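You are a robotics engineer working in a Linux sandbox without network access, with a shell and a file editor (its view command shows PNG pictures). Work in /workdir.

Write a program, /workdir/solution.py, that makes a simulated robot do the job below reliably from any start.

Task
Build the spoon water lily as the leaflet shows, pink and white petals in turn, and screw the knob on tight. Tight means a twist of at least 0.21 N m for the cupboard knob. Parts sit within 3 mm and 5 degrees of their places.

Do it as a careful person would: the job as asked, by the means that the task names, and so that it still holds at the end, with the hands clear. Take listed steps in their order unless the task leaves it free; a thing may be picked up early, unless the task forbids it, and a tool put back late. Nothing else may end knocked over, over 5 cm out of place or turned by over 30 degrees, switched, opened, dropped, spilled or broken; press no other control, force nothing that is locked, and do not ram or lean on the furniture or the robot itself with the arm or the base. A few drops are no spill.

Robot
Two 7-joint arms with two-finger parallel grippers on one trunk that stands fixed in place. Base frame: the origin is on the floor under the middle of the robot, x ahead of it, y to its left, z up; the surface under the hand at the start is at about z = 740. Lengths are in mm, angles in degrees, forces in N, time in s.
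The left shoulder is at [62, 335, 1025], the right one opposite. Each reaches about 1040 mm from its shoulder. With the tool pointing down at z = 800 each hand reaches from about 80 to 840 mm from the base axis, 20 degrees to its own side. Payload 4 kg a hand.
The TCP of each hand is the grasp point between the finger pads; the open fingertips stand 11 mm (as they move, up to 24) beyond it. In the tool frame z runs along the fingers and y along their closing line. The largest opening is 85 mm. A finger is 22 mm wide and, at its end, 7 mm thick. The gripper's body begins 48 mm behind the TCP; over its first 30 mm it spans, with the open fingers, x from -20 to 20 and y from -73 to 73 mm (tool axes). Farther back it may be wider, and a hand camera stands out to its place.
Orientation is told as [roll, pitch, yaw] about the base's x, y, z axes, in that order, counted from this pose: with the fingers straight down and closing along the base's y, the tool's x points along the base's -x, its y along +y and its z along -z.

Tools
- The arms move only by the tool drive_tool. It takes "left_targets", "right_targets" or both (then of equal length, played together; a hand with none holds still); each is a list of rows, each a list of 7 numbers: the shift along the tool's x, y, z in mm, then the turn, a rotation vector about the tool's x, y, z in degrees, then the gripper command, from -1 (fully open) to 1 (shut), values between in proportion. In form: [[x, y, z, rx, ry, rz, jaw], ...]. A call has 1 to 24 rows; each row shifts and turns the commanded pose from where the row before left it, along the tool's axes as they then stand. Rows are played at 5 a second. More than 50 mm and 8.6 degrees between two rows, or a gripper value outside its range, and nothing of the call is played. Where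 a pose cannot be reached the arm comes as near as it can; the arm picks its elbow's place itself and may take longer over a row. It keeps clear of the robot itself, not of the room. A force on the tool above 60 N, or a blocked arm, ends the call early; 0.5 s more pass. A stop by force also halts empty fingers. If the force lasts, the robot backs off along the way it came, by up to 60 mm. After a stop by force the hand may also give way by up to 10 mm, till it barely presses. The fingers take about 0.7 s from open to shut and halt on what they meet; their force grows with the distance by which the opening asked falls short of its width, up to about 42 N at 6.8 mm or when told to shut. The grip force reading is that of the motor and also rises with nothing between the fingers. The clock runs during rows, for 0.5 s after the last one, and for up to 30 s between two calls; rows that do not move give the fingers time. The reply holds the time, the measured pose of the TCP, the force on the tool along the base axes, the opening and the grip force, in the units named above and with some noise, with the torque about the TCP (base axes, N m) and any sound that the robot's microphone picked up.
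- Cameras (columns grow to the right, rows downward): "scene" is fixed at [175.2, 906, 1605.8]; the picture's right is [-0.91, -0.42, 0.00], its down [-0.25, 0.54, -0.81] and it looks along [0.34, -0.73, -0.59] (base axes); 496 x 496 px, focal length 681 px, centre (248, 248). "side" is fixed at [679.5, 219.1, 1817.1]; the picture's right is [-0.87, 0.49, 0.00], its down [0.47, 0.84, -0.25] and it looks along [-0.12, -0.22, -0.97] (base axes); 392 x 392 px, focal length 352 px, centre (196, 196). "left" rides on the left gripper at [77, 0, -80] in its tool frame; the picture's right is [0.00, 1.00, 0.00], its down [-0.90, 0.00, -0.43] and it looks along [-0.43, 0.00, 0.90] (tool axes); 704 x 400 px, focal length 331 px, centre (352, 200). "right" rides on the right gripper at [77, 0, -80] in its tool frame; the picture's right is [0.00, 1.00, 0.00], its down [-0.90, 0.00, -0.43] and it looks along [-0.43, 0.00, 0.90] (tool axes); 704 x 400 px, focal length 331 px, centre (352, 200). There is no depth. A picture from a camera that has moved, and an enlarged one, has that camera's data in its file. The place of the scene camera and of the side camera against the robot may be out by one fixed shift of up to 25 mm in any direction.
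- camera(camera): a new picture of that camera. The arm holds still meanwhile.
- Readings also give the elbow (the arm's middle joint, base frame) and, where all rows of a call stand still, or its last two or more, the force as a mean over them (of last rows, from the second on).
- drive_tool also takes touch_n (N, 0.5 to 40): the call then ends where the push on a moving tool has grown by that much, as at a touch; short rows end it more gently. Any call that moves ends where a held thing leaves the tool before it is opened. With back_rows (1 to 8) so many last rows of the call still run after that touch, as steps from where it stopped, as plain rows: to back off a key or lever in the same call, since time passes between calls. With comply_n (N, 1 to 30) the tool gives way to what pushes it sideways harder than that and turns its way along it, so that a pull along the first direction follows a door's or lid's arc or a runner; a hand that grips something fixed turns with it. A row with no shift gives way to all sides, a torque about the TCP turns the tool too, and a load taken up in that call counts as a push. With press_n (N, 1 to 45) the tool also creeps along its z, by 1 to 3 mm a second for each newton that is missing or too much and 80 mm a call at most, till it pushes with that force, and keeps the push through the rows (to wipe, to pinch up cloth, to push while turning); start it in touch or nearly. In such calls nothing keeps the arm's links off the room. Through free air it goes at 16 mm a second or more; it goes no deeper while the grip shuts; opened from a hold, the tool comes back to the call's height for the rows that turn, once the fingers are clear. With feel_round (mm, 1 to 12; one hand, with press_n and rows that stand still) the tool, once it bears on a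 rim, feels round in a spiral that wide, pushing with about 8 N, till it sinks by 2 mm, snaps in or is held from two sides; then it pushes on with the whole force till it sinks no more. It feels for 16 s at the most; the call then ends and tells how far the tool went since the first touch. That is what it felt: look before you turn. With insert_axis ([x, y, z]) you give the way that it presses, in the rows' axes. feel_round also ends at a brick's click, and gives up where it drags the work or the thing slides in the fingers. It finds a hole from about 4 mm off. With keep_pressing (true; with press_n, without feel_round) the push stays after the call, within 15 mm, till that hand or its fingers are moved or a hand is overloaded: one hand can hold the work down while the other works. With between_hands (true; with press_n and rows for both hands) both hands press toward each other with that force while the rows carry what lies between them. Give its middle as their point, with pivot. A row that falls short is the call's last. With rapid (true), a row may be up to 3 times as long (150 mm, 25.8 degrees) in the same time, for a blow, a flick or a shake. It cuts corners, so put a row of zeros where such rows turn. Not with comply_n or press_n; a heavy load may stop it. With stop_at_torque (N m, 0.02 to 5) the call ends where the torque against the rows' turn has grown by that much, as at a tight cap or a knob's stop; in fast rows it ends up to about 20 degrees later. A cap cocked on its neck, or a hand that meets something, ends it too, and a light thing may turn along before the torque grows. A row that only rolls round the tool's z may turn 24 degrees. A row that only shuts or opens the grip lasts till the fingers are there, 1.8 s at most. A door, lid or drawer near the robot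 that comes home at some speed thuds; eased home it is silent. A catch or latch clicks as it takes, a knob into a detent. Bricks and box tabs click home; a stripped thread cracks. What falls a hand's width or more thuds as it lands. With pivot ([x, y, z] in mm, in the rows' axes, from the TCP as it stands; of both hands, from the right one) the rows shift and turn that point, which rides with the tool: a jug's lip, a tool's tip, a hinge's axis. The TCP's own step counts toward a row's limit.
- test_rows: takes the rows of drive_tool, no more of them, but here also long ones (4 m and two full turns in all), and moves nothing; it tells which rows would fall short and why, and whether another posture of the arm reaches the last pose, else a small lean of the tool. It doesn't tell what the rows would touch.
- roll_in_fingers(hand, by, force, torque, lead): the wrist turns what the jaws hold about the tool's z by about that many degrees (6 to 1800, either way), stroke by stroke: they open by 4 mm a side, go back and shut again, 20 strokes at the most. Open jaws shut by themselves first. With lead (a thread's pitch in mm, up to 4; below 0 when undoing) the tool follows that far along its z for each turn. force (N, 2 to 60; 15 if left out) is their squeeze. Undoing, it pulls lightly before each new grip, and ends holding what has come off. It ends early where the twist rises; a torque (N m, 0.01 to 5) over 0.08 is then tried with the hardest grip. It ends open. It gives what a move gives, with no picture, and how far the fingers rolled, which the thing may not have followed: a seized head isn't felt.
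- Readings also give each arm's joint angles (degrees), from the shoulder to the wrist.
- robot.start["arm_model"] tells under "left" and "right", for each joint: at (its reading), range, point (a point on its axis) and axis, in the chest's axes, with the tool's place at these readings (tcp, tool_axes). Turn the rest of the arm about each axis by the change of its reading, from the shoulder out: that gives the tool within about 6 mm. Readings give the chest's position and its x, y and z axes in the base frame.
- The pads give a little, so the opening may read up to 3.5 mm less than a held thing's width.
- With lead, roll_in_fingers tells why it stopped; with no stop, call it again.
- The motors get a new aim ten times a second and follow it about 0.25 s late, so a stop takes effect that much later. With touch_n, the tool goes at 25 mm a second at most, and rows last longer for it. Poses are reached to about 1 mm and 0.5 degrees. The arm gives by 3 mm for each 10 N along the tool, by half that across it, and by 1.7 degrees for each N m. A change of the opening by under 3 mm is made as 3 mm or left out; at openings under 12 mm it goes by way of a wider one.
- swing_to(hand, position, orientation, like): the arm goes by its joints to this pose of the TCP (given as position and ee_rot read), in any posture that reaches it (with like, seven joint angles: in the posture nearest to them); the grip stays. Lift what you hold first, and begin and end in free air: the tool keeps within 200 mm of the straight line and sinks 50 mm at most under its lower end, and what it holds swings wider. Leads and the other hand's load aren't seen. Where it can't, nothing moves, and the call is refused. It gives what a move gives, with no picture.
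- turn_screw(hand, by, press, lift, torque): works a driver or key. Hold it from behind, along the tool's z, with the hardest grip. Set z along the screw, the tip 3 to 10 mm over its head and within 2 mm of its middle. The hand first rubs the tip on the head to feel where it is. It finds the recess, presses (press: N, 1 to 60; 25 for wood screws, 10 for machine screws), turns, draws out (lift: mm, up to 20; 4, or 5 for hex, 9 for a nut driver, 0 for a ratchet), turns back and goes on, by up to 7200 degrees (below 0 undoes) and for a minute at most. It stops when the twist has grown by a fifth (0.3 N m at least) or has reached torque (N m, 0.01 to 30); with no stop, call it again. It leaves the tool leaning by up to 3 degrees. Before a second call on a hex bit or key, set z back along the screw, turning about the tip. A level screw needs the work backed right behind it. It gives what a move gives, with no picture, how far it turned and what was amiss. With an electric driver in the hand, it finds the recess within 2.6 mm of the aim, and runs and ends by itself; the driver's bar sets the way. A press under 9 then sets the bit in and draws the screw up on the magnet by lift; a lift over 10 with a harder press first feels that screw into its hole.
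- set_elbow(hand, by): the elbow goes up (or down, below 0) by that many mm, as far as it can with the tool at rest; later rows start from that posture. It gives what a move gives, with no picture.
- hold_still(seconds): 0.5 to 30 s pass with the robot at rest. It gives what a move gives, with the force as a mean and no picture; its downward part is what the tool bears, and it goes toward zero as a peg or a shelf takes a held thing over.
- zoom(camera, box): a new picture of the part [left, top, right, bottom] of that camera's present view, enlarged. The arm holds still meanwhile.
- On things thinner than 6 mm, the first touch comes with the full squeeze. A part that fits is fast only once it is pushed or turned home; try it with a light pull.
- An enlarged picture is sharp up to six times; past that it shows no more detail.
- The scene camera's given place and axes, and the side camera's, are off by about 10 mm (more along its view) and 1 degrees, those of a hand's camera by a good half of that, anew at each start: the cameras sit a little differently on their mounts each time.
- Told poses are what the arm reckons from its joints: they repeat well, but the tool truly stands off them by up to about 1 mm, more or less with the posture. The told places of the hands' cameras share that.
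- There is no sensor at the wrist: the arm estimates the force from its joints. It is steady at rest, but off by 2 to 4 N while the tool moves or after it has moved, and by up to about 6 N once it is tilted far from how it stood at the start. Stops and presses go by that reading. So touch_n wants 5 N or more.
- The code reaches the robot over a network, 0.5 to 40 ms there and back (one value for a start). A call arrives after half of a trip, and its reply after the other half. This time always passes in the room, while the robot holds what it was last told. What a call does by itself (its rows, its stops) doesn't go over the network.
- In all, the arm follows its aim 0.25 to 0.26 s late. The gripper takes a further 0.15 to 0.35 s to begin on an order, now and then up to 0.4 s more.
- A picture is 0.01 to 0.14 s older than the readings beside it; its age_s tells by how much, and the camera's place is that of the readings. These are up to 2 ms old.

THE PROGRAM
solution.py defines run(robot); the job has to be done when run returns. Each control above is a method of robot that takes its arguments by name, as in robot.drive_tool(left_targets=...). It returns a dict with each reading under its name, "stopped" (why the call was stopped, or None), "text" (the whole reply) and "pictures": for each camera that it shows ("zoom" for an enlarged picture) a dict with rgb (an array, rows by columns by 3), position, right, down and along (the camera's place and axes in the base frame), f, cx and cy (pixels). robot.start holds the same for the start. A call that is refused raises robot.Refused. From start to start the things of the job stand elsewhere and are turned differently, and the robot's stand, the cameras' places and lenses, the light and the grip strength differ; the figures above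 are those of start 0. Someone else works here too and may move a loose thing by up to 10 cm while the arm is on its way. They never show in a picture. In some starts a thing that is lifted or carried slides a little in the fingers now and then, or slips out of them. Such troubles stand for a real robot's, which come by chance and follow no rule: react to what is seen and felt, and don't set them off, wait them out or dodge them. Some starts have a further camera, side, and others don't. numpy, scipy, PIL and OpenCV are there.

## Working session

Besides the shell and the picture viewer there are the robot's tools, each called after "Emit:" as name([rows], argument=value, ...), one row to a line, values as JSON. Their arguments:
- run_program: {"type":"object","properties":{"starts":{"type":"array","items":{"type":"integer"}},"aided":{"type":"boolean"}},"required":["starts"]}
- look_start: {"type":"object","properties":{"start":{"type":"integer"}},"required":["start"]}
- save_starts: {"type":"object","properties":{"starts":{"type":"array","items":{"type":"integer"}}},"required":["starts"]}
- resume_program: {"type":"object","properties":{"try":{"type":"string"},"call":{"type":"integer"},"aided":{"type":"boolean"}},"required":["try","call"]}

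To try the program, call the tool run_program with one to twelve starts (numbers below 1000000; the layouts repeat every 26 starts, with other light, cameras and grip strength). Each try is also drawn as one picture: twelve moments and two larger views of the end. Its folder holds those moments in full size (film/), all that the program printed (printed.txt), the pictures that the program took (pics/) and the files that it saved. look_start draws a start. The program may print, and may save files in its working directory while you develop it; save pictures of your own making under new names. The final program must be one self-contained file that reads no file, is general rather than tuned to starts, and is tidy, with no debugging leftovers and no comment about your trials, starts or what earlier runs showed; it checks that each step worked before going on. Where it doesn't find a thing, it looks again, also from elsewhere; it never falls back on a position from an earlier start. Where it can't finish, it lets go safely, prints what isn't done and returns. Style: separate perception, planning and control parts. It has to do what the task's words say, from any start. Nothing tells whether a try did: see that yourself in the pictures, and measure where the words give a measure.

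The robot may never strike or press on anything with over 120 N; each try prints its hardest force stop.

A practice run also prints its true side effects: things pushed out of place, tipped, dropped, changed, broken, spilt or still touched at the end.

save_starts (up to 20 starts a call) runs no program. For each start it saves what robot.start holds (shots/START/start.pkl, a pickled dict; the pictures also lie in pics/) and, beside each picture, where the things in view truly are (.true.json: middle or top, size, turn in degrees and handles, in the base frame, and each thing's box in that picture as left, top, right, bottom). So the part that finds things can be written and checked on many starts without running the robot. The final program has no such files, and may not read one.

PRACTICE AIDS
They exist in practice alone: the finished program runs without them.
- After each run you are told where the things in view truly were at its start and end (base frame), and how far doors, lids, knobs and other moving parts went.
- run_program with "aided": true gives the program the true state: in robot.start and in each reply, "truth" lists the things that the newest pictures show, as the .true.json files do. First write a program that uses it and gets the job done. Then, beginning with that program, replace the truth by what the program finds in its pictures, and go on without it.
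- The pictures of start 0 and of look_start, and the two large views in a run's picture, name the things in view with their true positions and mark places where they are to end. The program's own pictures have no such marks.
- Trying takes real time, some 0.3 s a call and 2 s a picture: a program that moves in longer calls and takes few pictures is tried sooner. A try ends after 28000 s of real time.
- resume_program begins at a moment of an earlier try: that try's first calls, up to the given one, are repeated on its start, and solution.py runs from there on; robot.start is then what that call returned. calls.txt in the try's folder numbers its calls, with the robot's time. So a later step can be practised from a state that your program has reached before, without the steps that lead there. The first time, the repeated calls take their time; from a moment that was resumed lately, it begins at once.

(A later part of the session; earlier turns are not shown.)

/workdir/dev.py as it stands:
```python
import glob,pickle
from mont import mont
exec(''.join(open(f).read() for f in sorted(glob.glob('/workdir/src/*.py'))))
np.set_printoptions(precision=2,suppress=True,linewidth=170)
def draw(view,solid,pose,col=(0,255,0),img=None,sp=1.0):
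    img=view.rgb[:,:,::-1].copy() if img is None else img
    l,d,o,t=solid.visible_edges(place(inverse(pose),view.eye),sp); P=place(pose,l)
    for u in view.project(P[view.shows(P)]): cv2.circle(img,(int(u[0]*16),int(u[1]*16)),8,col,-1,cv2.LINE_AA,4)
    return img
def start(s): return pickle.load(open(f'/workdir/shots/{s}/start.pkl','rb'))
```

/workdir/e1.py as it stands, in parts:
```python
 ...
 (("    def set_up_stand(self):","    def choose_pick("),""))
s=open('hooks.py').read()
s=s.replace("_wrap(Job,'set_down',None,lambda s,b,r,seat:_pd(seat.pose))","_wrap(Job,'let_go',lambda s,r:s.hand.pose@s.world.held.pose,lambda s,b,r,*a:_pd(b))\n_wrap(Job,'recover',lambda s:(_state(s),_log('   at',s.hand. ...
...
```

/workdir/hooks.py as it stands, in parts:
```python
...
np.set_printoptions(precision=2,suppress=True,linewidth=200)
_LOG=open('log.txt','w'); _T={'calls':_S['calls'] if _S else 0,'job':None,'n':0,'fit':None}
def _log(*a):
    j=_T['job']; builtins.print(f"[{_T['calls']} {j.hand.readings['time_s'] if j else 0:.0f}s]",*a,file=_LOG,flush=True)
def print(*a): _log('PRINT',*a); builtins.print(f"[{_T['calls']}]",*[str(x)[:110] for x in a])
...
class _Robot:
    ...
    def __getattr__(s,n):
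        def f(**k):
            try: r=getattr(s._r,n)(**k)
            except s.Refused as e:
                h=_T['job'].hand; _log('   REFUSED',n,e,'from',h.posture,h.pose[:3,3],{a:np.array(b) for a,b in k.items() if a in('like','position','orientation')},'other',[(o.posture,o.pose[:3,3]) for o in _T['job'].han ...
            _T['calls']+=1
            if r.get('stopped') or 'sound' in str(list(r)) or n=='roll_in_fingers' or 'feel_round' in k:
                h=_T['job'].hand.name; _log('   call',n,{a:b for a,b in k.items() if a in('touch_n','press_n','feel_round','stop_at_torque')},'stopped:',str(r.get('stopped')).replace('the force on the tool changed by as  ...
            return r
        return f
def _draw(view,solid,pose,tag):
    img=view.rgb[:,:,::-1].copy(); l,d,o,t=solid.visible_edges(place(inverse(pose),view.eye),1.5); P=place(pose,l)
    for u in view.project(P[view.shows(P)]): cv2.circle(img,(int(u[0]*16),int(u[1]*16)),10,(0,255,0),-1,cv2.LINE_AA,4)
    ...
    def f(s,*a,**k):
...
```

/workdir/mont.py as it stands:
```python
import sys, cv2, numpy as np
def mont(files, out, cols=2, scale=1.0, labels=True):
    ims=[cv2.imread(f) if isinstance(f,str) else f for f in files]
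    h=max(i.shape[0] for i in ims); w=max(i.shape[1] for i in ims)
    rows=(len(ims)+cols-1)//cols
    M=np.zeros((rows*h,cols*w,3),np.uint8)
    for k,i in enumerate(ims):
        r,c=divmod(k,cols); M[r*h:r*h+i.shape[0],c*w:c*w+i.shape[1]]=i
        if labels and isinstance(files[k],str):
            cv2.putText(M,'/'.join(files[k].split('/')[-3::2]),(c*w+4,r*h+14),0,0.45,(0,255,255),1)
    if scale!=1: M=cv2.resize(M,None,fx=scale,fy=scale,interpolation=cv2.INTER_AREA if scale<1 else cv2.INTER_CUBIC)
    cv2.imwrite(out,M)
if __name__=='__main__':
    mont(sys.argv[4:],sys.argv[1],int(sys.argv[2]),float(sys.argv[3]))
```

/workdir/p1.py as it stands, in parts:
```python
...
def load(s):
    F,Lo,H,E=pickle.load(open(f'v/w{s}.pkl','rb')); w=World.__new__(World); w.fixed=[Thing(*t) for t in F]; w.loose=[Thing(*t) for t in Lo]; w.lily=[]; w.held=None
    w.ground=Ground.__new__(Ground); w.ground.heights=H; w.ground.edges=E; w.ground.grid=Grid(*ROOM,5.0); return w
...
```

```bash
cd /workdir && grep -l "hardest press" runs/03[1-4]*/log.txt; n=$(grep -n "hardest press" runs/034_start32/log.txt | head -1 | cut -d: -f1); sed -n "$((n-14)),$((n+3))p" runs/034_start32/log.txt | cut -c1-330; echo; python lg.py -b runs/034_start37 | cut -c1-200 | tail -70
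```

```text
runs/034_start32/log.txt
[127 223s]    take width 4.3  
[131 228s]    measure_base d=[-0.43 -0.5   0.92] r=[-0.1 -0.   0.3] score 0.77 n382 
[133 229s]    check_hold d=[ 0.21  0.02 -0.  ] r=[-0.1 -0.  -0. ] score 0.59 n319 
[137 233s]    check_hold d=[-0.24 -0.09 -0.15] r=[-0.   0.1  0. ] score 0.58 n319 
[141 244s]    insert slot None lean 32 d=[ 0.09  1.28 -3.31] r=[-0.1 -0.  -0.1] F=[-0.2 -1.7 -1.6]  
[144 247s]    let_go [621.9  75.4 759.6] yaw29.9 tilt0.1  
[146 248s]    confirm d=[ 0.61  0.66 -1.11] r=[-0.   0.1  0.4] score 0.57 n384 
[146 248s] TAKE right large hub [ 401.4 -381.   740. ] yaw36.6 tilt0.0 pitch-5 roll-9 w30 lean10 direct slot None cost 0.6
[159 270s]    close_in d=[-0.39 -0.55 -0.  ] r=[-0.   0.   0.1] score 0.83 n939 
[166 278s]    check_hold d=[-0.17  0.22  0.3 ] r=[ 0.3  0.1 -7. ] score 0.84 n359 
[166 278s]    take width 27.5  
[171 286s]    measure_base d=[ 0.41 -0.05 -0.58] r=[ 0.1  0.1 -0.1] score 0.81 n223 
[173 287s]    check_hold d=[-0.05 -0.18  0.16] r=[-0.1  0.1 -0. ] score 0.85 n357 
[177 291s]    check_hold d=[ 0.1   0.01 -0.06] r=[ 0.  -0.1 -0.1] score 0.84 n357 
[181 298s]    call drive_tool {'touch_n': 7} stopped: stopped in row 8 (right hand): touch {'hardest press of base, trunk or arm so far': '46 N', 'stopped in row 8 (right hand)': "the force on the tool changed by as much as was asked; the commanded pose now lies on the row's line, as far along as the tool got"} [622.1, 73.0, 812
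[181 301s]    insert slot None lean 10 d=[-0.33  0.1   0.16] r=[ 0.   0.3 -0. ] F=[-0.5 -0.9  0.3]  
[184 304s]    let_go [622.5  74.3 764.5] yaw-0.0 tilt0.3  
[186 305s]    confirm d=[-0.27  0.31  0.63] r=[-0.1  0.1 -0. ] score 0.84 n431 

     189 313s review -teaspoon [ 378.4 -109.5 750.8] yaw23.6 tilt6.1; +pink spoon [389.2 0.4 740.3] yaw45.7 tilt23.7 s0.83; +teaspoon [ 364.6 -114.5 741.9] yaw22.0 tilt29.4 s0.81
189 l stand (746,124) t0 p-9 l10 DRAG w6 sN c0.3
     209 353s drag pull [-21.65 12.5 0. ] 
227 l tin (600,-128) t0 p11 l33 sN c0.1 in[0.4,-1.3,-2.0] ok.57[0.4,-1.2,-1.3|0.5]
271 l large (416,-200) t0 p-5 l10 sN c0.3 ch.84[-0.4,1.1,-0.2|-0.0,-0.1,6.2] in[0.1,-0.3,-0.9] ok.84[0.2,-0.5,-0.4|0.5]
777 r small (852,-399) t0 p-27 l30 sN c1.1 ch.80[-0.3,-0.6,-0.0|-0.0,-0.5,-6.7] me.77[-1.6,-1.0,-0.0|0.1,-0.0,0.2] in[1.3,-1.1,-0.6] ok.84[1.0,-1.2,-0.3|0.3]
955 r teaspoon (691,-158) t2 p-2 l0 DRAG w0 sN c4.1
     974 1380s drag pull [-80. 0. 0.] 
1039 l teaspoon (447,-0) t28 p-0 l28 s4 c1.7
1127 r teaspoon (544,-280) t27 p-15 l12 RELAY w28 s0 c4.0
     1218 1708s LOSE teaspoon [ 705. -129.8 741.4] yaw-100.9 tilt26.1 opening 14.0
     1218 1708s PRINT Trying again: the teaspoon can't be taken as it seems to lie.
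     1238 1728s look_over [ 696. -175. 751.] ['teaspoon'] 
     1254 1739s look_over [ 826. -175. 751.] ['teaspoon'] 
     1269 1750s look_over [696. -45. 751.] ['teaspoon'] 
     1285 1761s look_over [ 566. -175. 751.] ['teaspoon'] 
     1300 1772s look_over [ 696. -305. 751.] ['teaspoon'] 
     1310 1782s look_over [587. 737. 740.] ['teaspoon'] 
     1324 1791s look_over [673. 695. 740.] ['teaspoon'] 
     1331 1794s look_over [673. 765. 740.] ['teaspoon'] 
     1338 1797s look_over [781. 759. 740.] ['teaspoon'] 
     1347 1804s look_over [ 400. -450. 740.] ['teaspoon'] 
     1355 1810s look_over [ 720. -450. 740.] ['teaspoon'] 
     1370 1819s look_over [ 400. -150. 740.] ['teaspoon'] 
     1387 1832s look_over [ 720. -150. 740.] ['teaspoon'] 
     1403 1844s look_over [400. 150. 740.] ['teaspoon'] 
     1418 1855s look_over [720. 150. 740.] ['teaspoon'] 
     1435 1868s look_over [400. 450. 740.] ['teaspoon'] 
     1450 1879s look_over [720. 450. 740.] ['teaspoon'] 
     1496 1925s survey missing [] cpu8
1496 l teaspoon (695,-135) t63 p-20 l45 DRAG w0 sN c6.2
     1509 1969s drag pull [-55. 0. 0.] 
     1527 1986s LOSE teaspoon [ 703.3 -129.5 742.3] yaw-95.1 tilt29.1 opening 85.2
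     1527 1986s PRINT Trying again: the teaspoon can't be taken as it seems to lie.
     1543 2001s look_over [ 699. -176. 749.] ['teaspoon'] 
     1559 2014s look_over [ 829. -176. 749.] ['teaspoon'] 
     1574 2025s look_over [699. -46. 749.] ['teaspoon'] 
     1590 2036s look_over [ 569. -176. 749.] ['teaspoon'] 
     1605 2047s LOSE teaspoon [ 705.3 -129.3 742.1] yaw-95.2 tilt26.1 opening 85.2
     1605 2047s PRINT Trying again: the teaspoon can't be taken as it seems to lie.
     1621 2061s review +teaspoon [ 699.3 -133.8 742.2] yaw-64.4 tilt59.6 s0.81
1621 l teaspoon (699,-133) t60 p-23 l58 DRAG w0 sN c7.7
     1638 2096s drag pull [-55. 0. 0.] 
     1656 2112s review +teaspoon [ 700.9 -133.9 742. ] yaw-64.9 tilt55.2 s0.82
1656 l teaspoon (700,-133) t55 p-24 l58 DRAG w0 sN c14.5
     1673 2147s drag pull [-55. 0. 0.] 
     1691 2163s review +teaspoon [ 702.9 -134. 742. ] yaw-67.1 tilt53.5 s0.83
     1691 2163s LOSE teaspoon [ 702.9 -134. 742. ] yaw-67.1 tilt53.5 opening 85.2
     1691 2163s PRINT Trying again: the teaspoon can't be taken as it seems to lie.
     1707 2178s review -short rack [ 740. -167.6 741.6] yaw-179.2 tilt0.0; +short rack [ 746.6 -167.3 741.4] yaw1.8 tilt0.0 s0.85; +teaspoon [ 703. -134.1 742. ] yaw-67.3 tilt53.1 s0.82
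1707 l teaspoon (703,-134) t53 p-24 l58 DRAG w0 sN c6.9
     1724 2215s drag pull [-55. 0. 0.] 
     1742 2231s review +teaspoon [ 703.7 -133.7 741.9] yaw-68.5 tilt52.1 s0.84
1742 l teaspoon (703,-133) t52 p-23 l58 DRAG w0 sN c6.9
     1759 2267s drag pull [-55. 0. 0.] 
     1777 2283s review +teaspoon [ 703.9 -133.9 741.9] yaw-68.4 tilt51.9 s0.84
1777 l teaspoon (703,-133) t52 p-23 l58 DRAG w0 sN c6.9
     1794 2318s drag pull [-55. 0. 0.] 
     1812 2334s review +teaspoon [ 705. -134.4 741.8] yaw-71.7 tilt47.5 s0.84
1812 l teaspoon (705,-134) t48 p-23 l58 DRAG w0 sN c6.9
     1828 2369s drag pull [-55. 0. 0.] 
     1846 2386s review +teaspoon [ 705.5 -133.8 741.8] yaw-71.9 tilt47.5 s0.84
1846 l teaspoon (705,-133) t48 p-23 l58 DRAG w0 sN c6.9
     1863 2422s drag pull [-55. 0. 0.] 
     1881 2440s review +teaspoon [ 705.6 -134.6 741.8] yaw-71.7 tilt47.2 s0.84
1881 l teaspoon (705,-134) t47 p-22 l45 DRAG w0 sN c7.0 cl.73[-0.0,0.5,-3.1|0.0,0.0,0.0]
     1890 2465s PRINT Trying again: there is less room round the teaspoon than it seemed.
1891 l teaspoon (707,-133) t47 p-23 l58 DRAG w0 sN c14.5 cl.79[-1.1,-1.7,3.8|0.0,0.0,0.0]
     1907 2498s drag pull [-55. 0. 0.] 
     1907 2498s PRINT Stopped: a step keeps failing. Not built in: teaspoon, disc, knob.
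```

Emit:
save_starts(starts=[26,27,28,29,30,31,32,33,34,35,36,37,38,39,40,41,42,43,44,45])

```text
shots/26: start.pkl, pics/000_scene.true.json, pics/000_right.true.json, pics/000_left.true.json, pics/000_side.true.json
shots/27: start.pkl, pics/000_scene.true.json, pics/000_right.true.json, pics/000_left.true.json, pics/000_side.true.json
shots/28: start.pkl, pics/000_scene.true.json, pics/000_right.true.json, pics/000_left.true.json, pics/000_side.true.json
shots/29: start.pkl, pics/000_scene.true.json, pics/000_right.true.json, pics/000_left.true.json, pics/000_side.true.json
shots/30: start.pkl, pics/000_scene.true.json, pics/000_right.true.json, pics/000_left.true.json, pics/000_side.true.json
shots/31: start.pkl, pics/000_scene.true.json, pics/000_right.true.json, pics/000_left.true.json, pics/000_side.true.json
shots/32: start.pkl, pics/000_scene.true.json, pics/000_right.true.json, pics/000_left.true.json, pics/000_side.true.json
shots/33: start.pkl, pics/000_scene.true.json, pics/000_right.true.json, pics/000_left.true.json, pics/000_side.true.json
shots/34: start.pkl, pics/000_scene.true.json, pics/000_right.true.json, pics/000_left.true.json, pics/000_side.true.json
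shots/35: start.pkl, pics/000_scene.true.json, pics/000_right.true.json, pics/000_left.true.json, pics/000_side.true.json
shots/36: start.pkl, pics/000_scene.true.json, pics/000_right.true.json, pics/000_left.true.json, pics/000_side.true.json
shots/37: start.pkl, pics/000_scene.true.json, pics/000_right.true.json, pics/000_left.true.json, pics/000_side.true.json
shots/38: start.pkl, pics/000_scene.true.json, pics/000_right.true.json, pics/000_left.true.json, pics/000_side.true.json
shots/39: start.pkl, pics/000_scene.true.json, pics/000_right.true.json, pics/000_left.true.json, pics/000_side.true.json
shots/40: start.pkl, pics/000_scene.true.json, pics/000_right.true.json, pics/000_left.true.json, pics/000_side.true.json
shots/41: start.pkl, pics/000_scene.true.json, pics/000_right.true.json, pics/000_left.true.json, pics/000_side.true.json
shots/42: start.pkl, pics/000_scene.true.json, pics/000_right.true.json, pics/000_left.true.json, pics/000_side.true.json
shots/43: start.pkl, pics/000_scene.true.json, pics/000_right.true.json, pics/000_left.true.json, pics/000_side.true.json
shots/44: start.pkl, pics/000_scene.true.json, pics/000_right.true.json, pics/000_left.true.json, pics/000_side.true.json
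shots/45: start.pkl, pics/000_scene.true.json, pics/000_right.true.json, pics/000_left.true.json, pics/000_side.true.json
```

```bash
cd /workdir && cat > u1.py <<'E'
import pickle,numpy as np,glob
np.set_printoptions(precision=0,suppress=True,linewidth=200)
for s in sorted(int(f.split('/')[1]) for f in glob.glob('shots/*/start.pkl')):
    S=pickle.load(open(f'shots/{s}/start.pkl','rb'))
    print(s,np.array(S['left_joint angles']),np.array(S['left_position']),np.array(S['right_joint angles']),np.array(S['right_position']),np.array(S['chest position']))
E
python u1.py; cat src/e_arm.py
```

```text
0 [ 21.  24. -20.  73.   8.  84. 140.] [ 454.   68. 1069.] [  34.   28.   64.   80.  -24.   87. -152.] [ 511. -371. 1069.] [   0.    0. 1025.]
1 [ -1.  19. -40.  78.  12.  88. 142.] [ 437.  142. 1103.] [-27.  15. -60.  82.  13.  90. 148.] [ 409. -210. 1128.] [   0.   -0. 1025.]
2 [ -0.  15. -32.  81.   8.  86. 149.] [ 428.  168. 1105.] [-22.  18. -57.  89.  15.  81. 144.] [ 416. -195. 1072.] [   0.   -0. 1025.]
3 [-14.  11. -39.  89.   7.  82. 154.] [ 407.  213. 1089.] [ -1.  15. -34.  76.   8.  92. 148.] [ 429. -166. 1133.] [   0.    0. 1025.]
4 [ -6.  14. -38.  83.   9.  86. 149.] [ 423.  182. 1105.] [-36.  31. -75.  81.  30.  91. 143.] [ 474. -267. 1087.] [  -0.    0. 1025.]
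5 [ -9.  19. -26.  86.   8.  77. 162.] [ 480.  254. 1045.] [  8.  19. -28.  77.   9.  86. 144.] [ 443. -127. 1094.] [   0.    0. 1025.]
6 [-48.  39. -91.  91.  39.  90. 136.] [ 449.  307. 1050.] [  5.  18. -32.  77.   9.  88. 144.] [ 439. -137. 1106.] [  -0.    0. 1025.]
7 [ -6.  19. -24.  82.   8.  81. 162.] [ 485.  246. 1066.] [ 14.  22. -24.  79.   9.  82. 142.] [ 449. -100. 1062.] [   0.    0. 1025.]
8 [-47.  30. -78.  94.  30.  81. 146.] [ 447.  310. 1036.] [ 39.  11.  -0.  77.  -0.  92. 141.] [ 367.  -78. 1138.] [  -0.   -0. 1025.]
9 [-30.  30. -66.  86.  28.  82. 144.] [ 481.  253. 1039.] [ 10.  19. -28.  72.   9.  91. 143.] [ 444. -119. 1118.] [  -0.   -0. 1025.]
10 [ -1.  15. -33.  85.   8.  82. 148.] [ 428.  168. 1080.] [ -0.  19. -38.  80.  11.  85. 143.] [ 437. -143. 1088.] [  -0.   -0. 1025.]
11 [ -1.  13. -29.  87.   6.  81. 152.] [ 422.  184. 1079.] [  6.  18. -30.  72.   9.  93. 145.] [ 439. -138. 1136.] [   0.    0. 1025.]
12 [ 18.  21. -20.  73.   7.  87. 143.] [ 450.   94. 1091.] [  34.   25.   68.   78.  -23.   92. -148.] [ 488. -397. 1100.] [   0.   -0. 1025.]
13 [  26.   25.   43.   82.  -17.   79. -162.] [ 524.  344. 1033.] [ -9.  30. -44.  78.  21.  80. 145.] [ 512. -183. 1034.] [  -0.   -0. 1025.]
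14 [ -8.  32. -48.  76.  24.  82. 141.] [ 516.  169. 1030.] [-46.  23. -90.  84.  23.  95. 139.] [ 392. -240. 1136.] [   0.    0. 1025.]
15 [-36.  37. -76.  74.  36.  94. 147.] [ 514.  311. 1080.] [ -8.  31. -46.  78.  22.  80. 143.] [ 513. -178. 1029.] [   0.    0. 1025.]
16 [ 17.  21. -21.  77.   7.  83. 143.] [ 449.   97. 1073.] [-51.  37. -91.  92.  37.  89. 139.] [ 441. -318. 1053.] [  -0.   -0. 1025.]
17 [  25.   25.   43.   81.  -17.   81. -163.] [ 523.  346. 1046.] [  0.  20. -39.  81.  13.  84. 141.] [ 440. -134. 1078.] [   0.   -0. 1025.]
18 [-45.  10. -68.  88.   9.  88. 157.] [ 385.  252. 1121.] [ 38.  11.  -1.  78.   0.  92. 141.] [ 367.  -84. 1137.] [  -0.   -0. 1025.]
19 [-36.  39. -76.  82.  38.  87. 141.] [ 507.  288. 1035.] [-27.  17. -63.  84.  15.  88. 144.] [ 414. -201. 1109.] [   0.   -0. 1025.]
20 [-38.  24. -85.  83.  24.  94. 135.] [ 404.  219. 1128.] [ -7.  28. -41.  76.  18.  83. 147.] [ 512. -184. 1050.] [  -0.    0. 1025.]
21 [  1.  16. -32.  77.   8.  90. 147.] [ 431.  159. 1122.] [-27.  31. -64.  84.  28.  83. 143.] [ 488. -239. 1044.] [   0.    0. 1025.]
22 [-23.  24. -52.  81.  18.  84. 152.] [ 482.  252. 1071.] [-12.  18. -49.  86.  14.  82. 143.] [ 427. -170. 1076.] [  -0.    0. 1025.]
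23 [  29.   22.   66.   86.  -21.   84. -143.] [ 463.  441. 1069.] [ 45.  20.  -1.  81.   0.  79. 134.] [ 376.   -6. 1052.] [   0.   -0. 1025.]
24 [-12.  11. -38.  90.   7.  81. 153.] [ 410.  208. 1081.] [ -7.  18. -43.  88.  12.  79. 143.] [ 430. -164. 1058.] [  -0.   -0. 1025.]
25 [  6.  16. -26.  81.   7.  84. 148.] [ 433.  155. 1092.] [-26.  23. -50.  90.  18.  76. 155.] [ 470. -271. 1028.] [   0.    0. 1025.]
26 [ 38.  13.  -4.  75.   1.  92. 139.] [ 370.   65. 1136.] [-40.  37. -82.  91.  37.  84. 136.] [ 466. -279. 1028.] [  -0.   -0. 1025.]
27 [ -1.  18. -37.  82.  11.  84. 144.] [ 434.  150. 1084.] [-11.  14. -41.  86.   9.  83. 150.] [ 418. -192. 1089.] [   0.    0. 1025.]
28 [ -7.  13. -36.  86.   8.  83. 150.] [ 420.  187. 1087.] [  2.  17. -33.  78.   9.  88. 146.] [ 434. -151. 1110.] [   0.    0. 1025.]
29 [135. -36.  76.  92.  35.  96. 122.] [ 400.  227. 1097.] [ 12.  19. -24.  78.   8.  84. 144.] [ 444. -117. 1084.] [  -0.    0. 1025.]
30 [-19.  25. -49.  82.  19.  82. 150.] [ 490.  236. 1054.] [-24.  17. -61.  80.  14.  92. 145.] [ 416. -198. 1132.] [  -0.   -0. 1025.]
31 [  5.   6. -13.  86.   1.  88. 162.] [ 398.  230. 1125.] [-24.  18. -61.  84.  15.  87. 143.] [ 417. -194. 1105.] [  -0.   -0. 1025.]
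32 [-11.  14. -22.  84.   5.  83. 169.] [ 461.  288. 1084.] [ 14.  20. -24.  70.   8.  92. 143.] [ 447. -110. 1122.] [   0.    0. 1025.]
33 [ -7.  22. -30.  81.  11.  80. 157.] [ 494.  227. 1053.] [  0.  20. -39.  83.  13.  81. 141.] [ 440. -134. 1062.] [  -0.    0. 1025.]
34 [-38.  20. -60.  82.  17.  88. 159.] [ 452.  301. 1102.] [ -2.  32. -40.  73.  20.  82. 143.] [ 522. -151. 1036.] [  -0.    0. 1025.]
35 [  8.   9. -15.  87.   2.  84. 158.] [ 414.  201. 1100.] [ -1.  19. -38.  85.  12.  80. 143.] [ 435. -147. 1061.] [  -0.    0. 1025.]
36 [-17.  32. -56.  79.  26.  83. 141.] [ 506.  199. 1038.] [  4.  17. -31.  79.   9.  86. 146.] [ 436. -144. 1095.] [  -0.   -0. 1025.]
37 [-36.  25. -84.  83.  25.  94. 134.] [ 408.  212. 1122.] [  1.  20. -38.  81.  12.  83. 141.] [ 441. -131. 1073.] [   0.   -0. 1025.]
38 [ 14.  21. -25.  71.   9.  89. 142.] [ 449.  101. 1107.] [-35.  34. -77.  84.  33.  88. 139.] [ 478. -259. 1060.] [  -0.   -0. 1025.]
39 [ -9.  19. -27.  87.   9.  76. 162.] [ 480.  255. 1039.] [  3.  18. -33.  80.  10.  84. 144.] [ 438. -139. 1086.] [  -0.    0. 1025.]
40 [ 18.  22. -21.  75.   8.  84. 142.] [ 452.   87. 1076.] [-28.  31. -68.  79.  29.  88. 142.] [ 487. -240. 1074.] [   0.    0. 1025.]
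41 [-40.  26. -87.  86.  26.  92. 134.] [ 403.  221. 1111.] [ 17.  21. -23.  69.   8.  91. 142.] [ 450.  -93. 1114.] [  -0.    0. 1025.]
42 [ 20.  23. -20.  74.   8.  85. 141.] [ 453.   80. 1076.] [-48.  33. -86.  87.  33.  90. 143.] [ 448. -307. 1079.] [   0.    0. 1025.]
43 [-39.  21. -80.  86.  21.  90. 140.] [ 402.  223. 1112.] [ -3.  18. -40.  80.  11.  86. 144.] [ 434. -152. 1099.] [  -0.    0. 1025.]
44 [-17.  23. -42.  83.  15.  80. 155.] [ 486.  243. 1054.] [ -8.  31. -47.  74.  22.  84. 143.] [ 516. -170. 1045.] [   0.    0. 1025.]
45 [-18.  23. -61.  87.  20.  82. 136.] [ 428.  166. 1064.] [-12.  23. -37.  82.  14.  79. 155.] [ 491. -232. 1048.] [   0.   -0. 1025.]


# ======================================================================================
# Planning: the arms' postures
# ======================================================================================

class Arm:
    """The kinematics of one arm, for many postures at once."""

    ELBOW_TWISTS = (0.0, -15.0, 15.0, -30.0, 30.0, -50.0, 50.0)
    MARGINS = np.array([8.0, 8.0, 8.0, 5.0, 8.0, 4.0, 5.0])
    LEAST_ELBOW_BEND, LEAST_WRIST_BEND = 20.0, 12.0

    def __init__(self, start, hand):
        model = start["arm_model"][hand]
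        chest = frame(np.array(start["chest axes"]).T, start["chest position"])
        self.points, self.axes = place(chest, model["point"]), unit(np.array(model["axis"]) @ chest[:3, :3].T)
        self.tool = chest @ frame(np.array(model["tool_axes"]).T, model["tcp"])
        tool, points, axes, _ = self.forward(-np.array([model["at"]]))
        self.tool, self.points, self.axes = tool[0], points[0], axes[0]
        self.low, self.high = np.array(model["range"]).T + [self.MARGINS, -self.MARGINS]
        self.low[3], self.low[5] = self.LEAST_ELBOW_BEND, self.LEAST_WRIST_BEND
        self.shoulder = self.points[1]
        self.wrist = place(inverse(self.tool), self.points[5])
        self.links = np.linalg.norm(self.points[[3, 5]] - self.points[[1, 3]], axis=1)

    def forward(self, postures, joints=7):
        """Tool poses, the joints' points and axes, and the turn that the first joints make."""
        moved = np.tile(np.eye(4), (len(postures), 1, 1))
        points, axes = [], []
        for point, axis, angles in list(zip(self.points, self.axes, np.radians(postures).T))[:joints]:
            points.append(moved[:, :3, :3] @ point + moved[:, :3, 3])
            axes.append(moved[:, :3, :3] @ axis)
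            cross = np.cross(np.eye(3), axis)
            angles = angles[:, None, None]
            moved[:, :3, :3] = moved[:, :3, :3] @ (np.eye(3) + np.sin(angles) * cross
                                                   + (1 - np.cos(angles)) * cross @ cross)
            moved[:, :3, 3] = points[-1] - moved[:, :3, :3] @ point
        return moved @ self.tool, np.stack(points, 1), np.stack(axes, 1), moved

    def solve(self, poses, twists):
        """Elbow-up postures for the poses with the third joint given; NaN where there is none."""
        wrists = poses[:, :3, :3] @ self.wrist + poses[:, :3, 3]
        reach = wrists - self.shoulder
        upper, fore = self.links
        bend = np.arccos(np.clip(((reach ** 2).sum(1) - upper ** 2 - fore ** 2) / (2 * upper * fore), -1, 0.98))
        lean = (np.arctan2(np.hypot(reach[:, 0], reach[:, 1]), reach[:, 2])
                - np.arctan2(fore * np.sin(bend), upper + fore * np.cos(bend)))
        signs = np.sign(self.axes[:, 2])
        postures = np.zeros((len(poses), 7))
        postures[:, [0, 1, 3]] = np.degrees([signs[0] * np.arctan2(reach[:, 1], reach[:, 0]), lean, bend]).T
        postures[:, 2] = twists
        for _ in range(7):
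            _, points, axes, moved = self.forward(postures, 4)
            wrist = moved[:, :3, :3] @ self.points[5] + moved[:, :3, 3]
            slopes = np.cross(axes, wrist[:, None] - points)[:, [0, 1, 3]]
            steps = np.linalg.solve(slopes @ slopes.transpose(0, 2, 1) + 25 * np.eye(3),
                                    slopes @ (wrists - wrist)[..., None])[..., 0]
            postures[:, [0, 1, 3]] += np.degrees(np.clip(steps, -0.4, 0.4))
        rest = moved[:, :3, :3].transpose(0, 2, 1) @ poses[:, :3, :3] @ self.tool[:3, :3].T
        postures[:, 4] = signs[4] * np.degrees(np.arctan2(rest[:, 1, 2], rest[:, 0, 2]))
        postures[:, 5] = np.degrees(np.arccos(np.clip(rest[:, 2, 2], -1, 1)))
        postures[:, 6] = signs[6] * np.degrees(np.arctan2(rest[:, 2, 1], -rest[:, 2, 0]))
        good = (np.linalg.norm(wrists - wrist, axis=1) < 1) & (self.room(postures) > 0).all(1)
        return np.where(good[:, None], postures, np.nan)

    def room(self, postures):
        return np.minimum(postures - self.low, self.high - postures)

    def postures_along(self, paths):
        """For each short path of tool poses, the easiest postures that follow it, and their strain."""
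        paths = np.array(paths)
        count, length, twists = len(paths), paths.shape[1], len(self.ELBOW_TWISTS)
        found = self.solve(np.repeat(paths, twists, axis=0).reshape(-1, 4, 4),
                           np.tile(np.repeat(self.ELBOW_TWISTS, length), count)).reshape(count, twists, length, 7)
        strain = (np.maximum(1 - self.room(found) / 15, 0) ** 2).sum(3).max(2) + np.abs(found[:, :, 0, 2]) / 50
        jumps = np.abs(np.diff(found, axis=2)).max((2, 3), initial=0)
        strain = np.where(jumps < 60, np.nan_to_num(strain, nan=np.inf), np.inf)
        best = strain.argmin(1)
        return found[np.arange(count), best], strain[np.arange(count), best]
```

```bash
cd /workdir && python - <<'E'
import re
s=open('hooks.py').read()
s=s.replace("""            _T['calls']+=1
""","""            _T['calls']+=1
            hp=r.get('hardest press of base, trunk or arm so far')
            if hp!=_T.get('hp'):
                _T['hp']=hp; print('PRESS',hp,n); _log('   PRESS',hp,n,{a:np.array(b) for a,b in k.items() if a in('like','position','orientation')},'before',_T.get('last'),'now',[(r.get(h+'_joint angles'),r.get(h+'_position'),r.get(h+'_elbow')) for h in('left','right')])
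            _T['last']=[(r.get(h+'_joint angles'),r.get(h+'_position')) for h in('left','right')]
            if _T['calls']>_STOP: raise SystemExit
""")
s=s.replace("_LOG=open(","_STOP=10**9\n_LOG=open(")
s=s.replace("""and a not in('text','pictures','stopped','time_s','truth')}""","""and not a.startswith(('stopped','hardest')) and a not in('text','pictures','time_s','truth')}""")
open('hooks.py','w').write(s)
E
python build.py hooks.py && sed -i 's/^_STOP=10\*\*9/_STOP=185/' solution.py && cat build.py st.py
```

```text
import sys,glob,pickle,base64,zlib,re
src=''.join(open(f).read() for f in sorted(glob.glob('/workdir/src/*.py')))
extra=''
st=[a for a in sys.argv[1:] if a.endswith('.pkl')]
if len(sys.argv)>1:
    blob=None
    if st:
        S=pickle.load(open(st[0],'rb')); S['calls']=int(re.findall(r'state_(\d+)',st[0])[0])
        blob=base64.b64encode(zlib.compress(pickle.dumps(S))).decode()
    extra=f'\n\n_RESUME={blob!r}\n'
open('/workdir/solution.py','w').write(src+extra+''.join('\n\n'+open(f).read() for f in sys.argv[1:] if f.endswith('.py')))
compile(open('/workdir/solution.py').read(),'s','exec')
from dev import *
def state(f):
    S=pickle.load(open(f,'rb')); w=World(); w.fixed,w.loose,w.lily=([Thing(*t) for t in S[k]] for k in('fixed','loose','lily')); w.ground.heights=S['H'].astype(np.float32); w.ground.edges=S['E']
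    return w,Planner(w,{h:Arm(S['start'],h) for h in('left','right')}),S
def pd(p): return f"{p[:3,3].round(1)} yaw{heading(p[:,0]):.1f} tilt{tilt_of(p):.1f}"
```

Emit:
run_program(starts=[32])

```text
start 32: the program ran to its end; ended at 314 s after 186 calls; force stops 0; side effects: sl low is still touched; picture: runs/036_start32/film.png
truly, at the start (base frame, mm): lily stand middle [622.0, 75.0, 795.0], turned -106.0 degrees; tart tin middle [520.0, -130.0, 748.0], turned 127.0 degrees; large hub middle [401.0, -381.0, 756.0], turned 82.0 degrees; soup spoon middle [400.0, 213.0, 743.0], turned 65.0 degrees; soup spoon middle [549.0, 337.0, 743.0], turned -129.0 degrees; soup spoon middle [777.0, 358.0, 743.0], turned -133.0 degrees; soup spoon middle [563.0, 505.0, 743.0], turned -179.0 degrees; soup spoon middle [682.0, 415.0, 767.0], turned 0.0 degrees; soup spoon middle [609.0, 195.0, 744.0], turned -6.0 degrees; soup spoon middle [453.0, 398.0, 743.0], turned 169.0 degrees; soup spoon middle [701.0, 546.0, 743.0], turned -101.0 degrees; small hub middle [606.0, -447.0, 761.0], turned -10.0 degrees; teaspoon middle [440.0, 95.0, 742.0], turned 144.0 degrees; teaspoon middle [715.0, -76.0, 742.0], turned 154.0 degrees; teaspoon middle [839.0, -236.0, 742.0], turned -22.0 degrees; teaspoon middle [631.0, -108.0, 742.0], turned 87.0 degrees
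truly, at the end (base frame, mm): lily stand middle [622.0, 75.0, 795.0], turned -106.0 degrees; tart tin middle [622.0, 74.0, 770.0], turned 126.0 degrees; large hub middle [622.0, 74.0, 780.0], turned 180.0 degrees; soup spoon middle [400.0, 213.0, 743.0], turned 65.0 degrees; soup spoon middle [549.0, 337.0, 743.0], turned -129.0 degrees; soup spoon middle [777.0, 358.0, 743.0], turned -133.0 degrees; soup spoon middle [563.0, 505.0, 743.0], turned -179.0 degrees; soup spoon middle [682.0, 415.0, 767.0], turned 0.0 degrees; soup spoon middle [609.0, 195.0, 744.0], turned -6.0 degrees; soup spoon middle [453.0, 398.0, 743.0], turned 169.0 degrees; soup spoon middle [701.0, 546.0, 743.0], turned -101.0 degrees; small hub middle [606.0, -447.0, 761.0], turned -10.0 degrees; teaspoon middle [440.0, 95.0, 742.0], turned 144.0 degrees; teaspoon middle [715.0, -76.0, 742.0], turned 154.0 degrees; teaspoon middle [839.0, -236.0, 742.0], turned -22.0 degrees; teaspoon middle [631.0, -108.0, 742.0], turned 87.0 degrees
[153] PRESS 65 N drive_tool
[153] Trying again: a move was stopped: stopped in row 8 (right hand): the arm was blocked (upper arm on something o
[159] PRESS None camera
[160] PRESS 65 N drive_tool
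[162] PRESS None zoom
[163] PRESS 65 N drive_tool
[165] PRESS None zoom
[166] PRESS 65 N drive_tool
[171] PRESS None zoom
[172] PRESS 65 N drive_tool
[176] PRESS None zoom
[177] PRESS 65 N hold_still
[178] PRESS None zoom
[179] PRESS 65 N drive_tool
[182] PRESS None zoom
[183] PRESS 65 N drive_tool
```

```bash
cd /workdir && grep -A3 -B3 "PRESS 65" runs/036_start32/log.txt | head -12 | cut -c1-900; ls runs/036_start32/film; python - <<'E'
import pickle,numpy as np
S=pickle.load(open('shots/32/start.pkl','rb'))
print(S['arm_model']['right'])
E
```

```text
[143 242s]    let_go [621.8  74.3 760.6] yaw-0.1 tilt0.4  
[145 243s]    confirm d=[-0.49 -0.38 -1.16] r=[-0.2  0.2  0.3] score 0.58 n379 
[145 243s] TAKE right large hub [ 400.7 -381.6  740. ] yaw-8.3 tilt0.0 pitch-0 roll-10 w30 lean10 direct slot None cost 0.6
[153 257s] PRINT PRESS 65 N drive_tool
[153 257s]    PRESS 65 N drive_tool {} before [(None, None), (None, None)] now [([-19.0, -6.8, 0.6, 118.0, 0.0, 68.8, 19.4], [290.3, 410.4, 1019.8], [11.1, 318.9, 1442.8]), ([-15.0, 23.2, 2.9, 122.1, -18.2, 36.3, 114.7], [405.0, -382.1, 848.0], [219.0, -378.0, 1410.8])]
[153 257s]    call drive_tool {'touch_n': 14} stopped: stopped in row 8 (right hand): the arm was blocked (upper arm on something outside) {'the right upper arm leant on something, up to 66 N': '', 'stops so far': 1} [405.0, -382.1, 848.0] [-0.2, -0.8, -0.5] 42.1 [0.0, 0.07, -0.02]
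[153 261s]    close_in FAIL score 0.83 n245 [ 606.8 -447.7  740.1] yaw-10.1 tilt0.1
[153 261s] PRINT Trying again: a move was stopped: stopped in row 8 (right hand): the arm was blocked (upper arm on something outside); the commanded pose is now the measured one.
--
[154 262s] TAKE right large hub [ 400.7 -381.6  740. ] yaw-8.3 tilt0.0 pitch5 roll9 w30 lean10 direct slot None cost 0.3
[159 278s] PRINT PRESS None camera
[159 278s]    PRESS None camera {} before [([-19.0, -6.8, 0.6, 118.0, 0.0, 68.8, 19.4], [290.2, 410.5, 1019.8]), ([0.8, 20.3, 3.1, 113.0, 8.6, 53.0, -131.7], [401.6, -380.4, 899.2])] now [(None, None, None), (None, None, None)]
00_0s.png
01_24s.png
02_37s.png
03_57s.png
04_77s.png
05_101s.png
06_118s.png
07_141s.png
08_209s.png
09_249s.png
10_277s.png
11_314s.png
{'at': [13.71, 19.95, -24.37, 70.06, 8.13, 91.59, 143.41], 'range': [[-175.0, 175.0], [-126.0, 126.0], [-175.0, 175.0], [2.0, 145.0], [-175.0, 175.0], [-117.0, 117.0], [-175.0, 175.0]], 'point': [[60.0, -330.0, -128.4], [61.3, -335.2, 0.0], [132.5, -324.4, 197.8], [198.5, -302.3, 396.4], [362.1, -173.2, 403.2], [447.1, -110.1, 406.2], [447.1, -109.9, 238.8]], 'axis': [[0.0, 0.0, 1.0], [-0.237, 0.9715, 0.0], [-0.3315, -0.0809, -0.94], [-0.5927, 0.7931, 0.1408], [-0.8031, -0.5951, -0.0284], [-0.5954, 0.8035, -0.0005], [-0.0009, 0.0, 1.0]], 'slides': [False, False, False, False, False, False, False], 'tcp': [447.2, -109.9, 96.7], 'tool_axes': [[-1.0, 0.0009, -0.0009], [0.0009, 1.0, 0.0], [0.0009, 0.0, -1.0]]}
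```

```bash
cd /workdir && python - <<'E'
import pickle,numpy as np,glob
np.set_printoptions(precision=0,suppress=True,linewidth=200)
for s in range(46):
    S=pickle.load(open(f'shots/{s}/start.pkl','rb'))
    print(s,{k:np.array(p['position']) for k,p in S['pictures'].items() if k in('scene','side')})
E
python mont.py v/m.png 3 1 runs/036_start32/film/09_249s.png runs/036_start32/film/10_277s.png shots/32/pics/000_scene.png; ls shots/32/pics
```

```text
0 {'scene': array([ 175.,  906., 1606.]), 'side': array([ 680.,  219., 1817.])}
1 {'scene': array([ 698.,  716., 1587.]), 'side': array([ 278., -180., 1904.])}
2 {'scene': array([ 843.,  475., 1708.]), 'side': array([ 298.,  -78., 1892.])}
3 {'scene': array([ 276.,  654., 1590.]), 'side': array([ 664., -126., 1942.])}
4 {'scene': array([ 701.,  950., 1880.]), 'side': array([ 247.,  105., 1912.])}
5 {'scene': array([  45., 1348., 1966.]), 'side': array([ 358.,   95., 1911.])}
6 {'scene': array([ 851.,  704., 1623.]), 'side': array([ 136.,  172., 1860.])}
7 {'scene': array([ 766.,  632., 1673.]), 'side': array([ 147.,   48., 2174.])}
8 {'scene': array([ 918.,  802., 1458.]), 'side': array([ 364.,  170., 1856.])}
9 {'scene': array([ 669.,  563., 1733.]), 'side': array([ 299.,  -41., 1902.])}
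10 {'scene': array([ 842.,  738., 1938.]), 'side': array([ 134.,  797., 1856.])}
11 {'scene': array([-125., 1502., 1828.]), 'side': array([ 472.,  217., 1983.])}
12 {'scene': array([ 709.,  533., 1522.]), 'side': array([ 354.,   26., 1809.])}
13 {'scene': array([ 764.,  558., 1696.]), 'side': array([ 310., -205., 1874.])}
14 {'scene': array([ 699., 1028., 1591.]), 'side': array([ 177., -439., 2191.])}
15 {'scene': array([ -18.,  458., 1610.]), 'side': array([ 306.,    9., 1908.])}
16 {'scene': array([ 367.,  692., 1526.]), 'side': array([ 781., -253., 1892.])}
17 {'scene': array([ 867.,  646., 1631.]), 'side': array([ 120., 1255., 1286.])}
18 {'scene': array([ 343.,  812., 1461.]), 'side': array([ 230., -334., 2188.])}
19 {'scene': array([ 671., 1090., 1726.]), 'side': array([ 291.,  932., 1172.])}
20 {'scene': array([ 771.,  737., 1624.]), 'side': array([ 160.,  876., 1208.])}
21 {'scene': array([ 165.,  966., 1646.]), 'side': array([ 699.,   16., 1904.])}
22 {'scene': array([ 826.,  442., 1718.]), 'side': array([ 306.,  166., 1861.])}
23 {'scene': array([ 706.,  702., 1681.]), 'side': array([ 157., -194., 2222.])}
24 {'scene': array([ -54., 1244., 1929.]), 'side': array([ 729.,   -5., 1906.])}
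25 {'scene': array([ 103.,  997., 1670.]), 'side': array([ 684., -133., 1942.])}
26 {'scene': array([  97.,  780., 1722.]), 'side': array([ 327., -206., 1835.])}
27 {'scene': array([ 487.,  805., 1478.]), 'side': array([ 295.,  -47., 1918.])}
28 {'scene': array([ 135., 1030., 1599.]), 'side': array([ 674., -270., 1887.])}
29 {'scene': array([ 410.,  767., 1485.]), 'side': array([  96.,   35., 2224.])}
30 {'scene': array([ 861.,  605., 1653.]), 'side': array([ 165.,  107., 1887.])}
31 {'scene': array([-287., 1308., 1775.]), 'side': array([  93.,  299., 2171.])}
32 {'scene': array([ 650.,  865., 1513.]), 'side': array([ 249.,  310., 1872.])}
33 {'scene': array([ 495.,  837., 1459.]), 'side': array([ 270.,  -65., 1840.])}
34 {'scene': array([ 850.,  566., 1722.]), 'side': array([ 192.,  -69., 2173.])}
35 {'scene': array([ 665.,  834., 1966.]), 'side': array([ 122.,  -45., 2212.])}
36 {'scene': array([ 861.,  413., 1718.]), 'side': array([  79.,  584., 2000.])}
37 {'scene': array([ 154.,  867., 1524.]), 'side': array([ 644.,  466., 1922.])}
38 {'scene': array([ 709.,  405., 1649.]), 'side': array([ 170., -283., 2134.])}
39 {'scene': array([ 658.,  546., 1728.]), 'side': array([  82.,  -76., 2186.])}
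40 {'scene': array([ 755.,  649., 1516.]), 'side': array([  91., -298., 2187.])}
41 {'scene': array([ 330.,  740., 1514.]), 'side': array([ 847.,    6., 1869.])}
42 {'scene': array([ 271., 1053., 1590.]), 'side': array([ 656.,  320., 2213.])}
43 {'scene': array([ 599.,  690., 1673.]), 'side': array([ 316., -143., 1905.])}
44 {'scene': array([ 582.,  607., 1742.]), 'side': array([ 345.,   -4., 1902.])}
45 {'scene': array([ 761.,  605., 1704.]), 'side': array([ 261., -139., 1858.])}
000_left.json
000_left.png
000_left.true.json
000_right.json
000_right.png
000_right.true.json
000_scene.json
000_scene.png
000_scene.true.json
000_side.json
000_side.png
000_side.true.json
```

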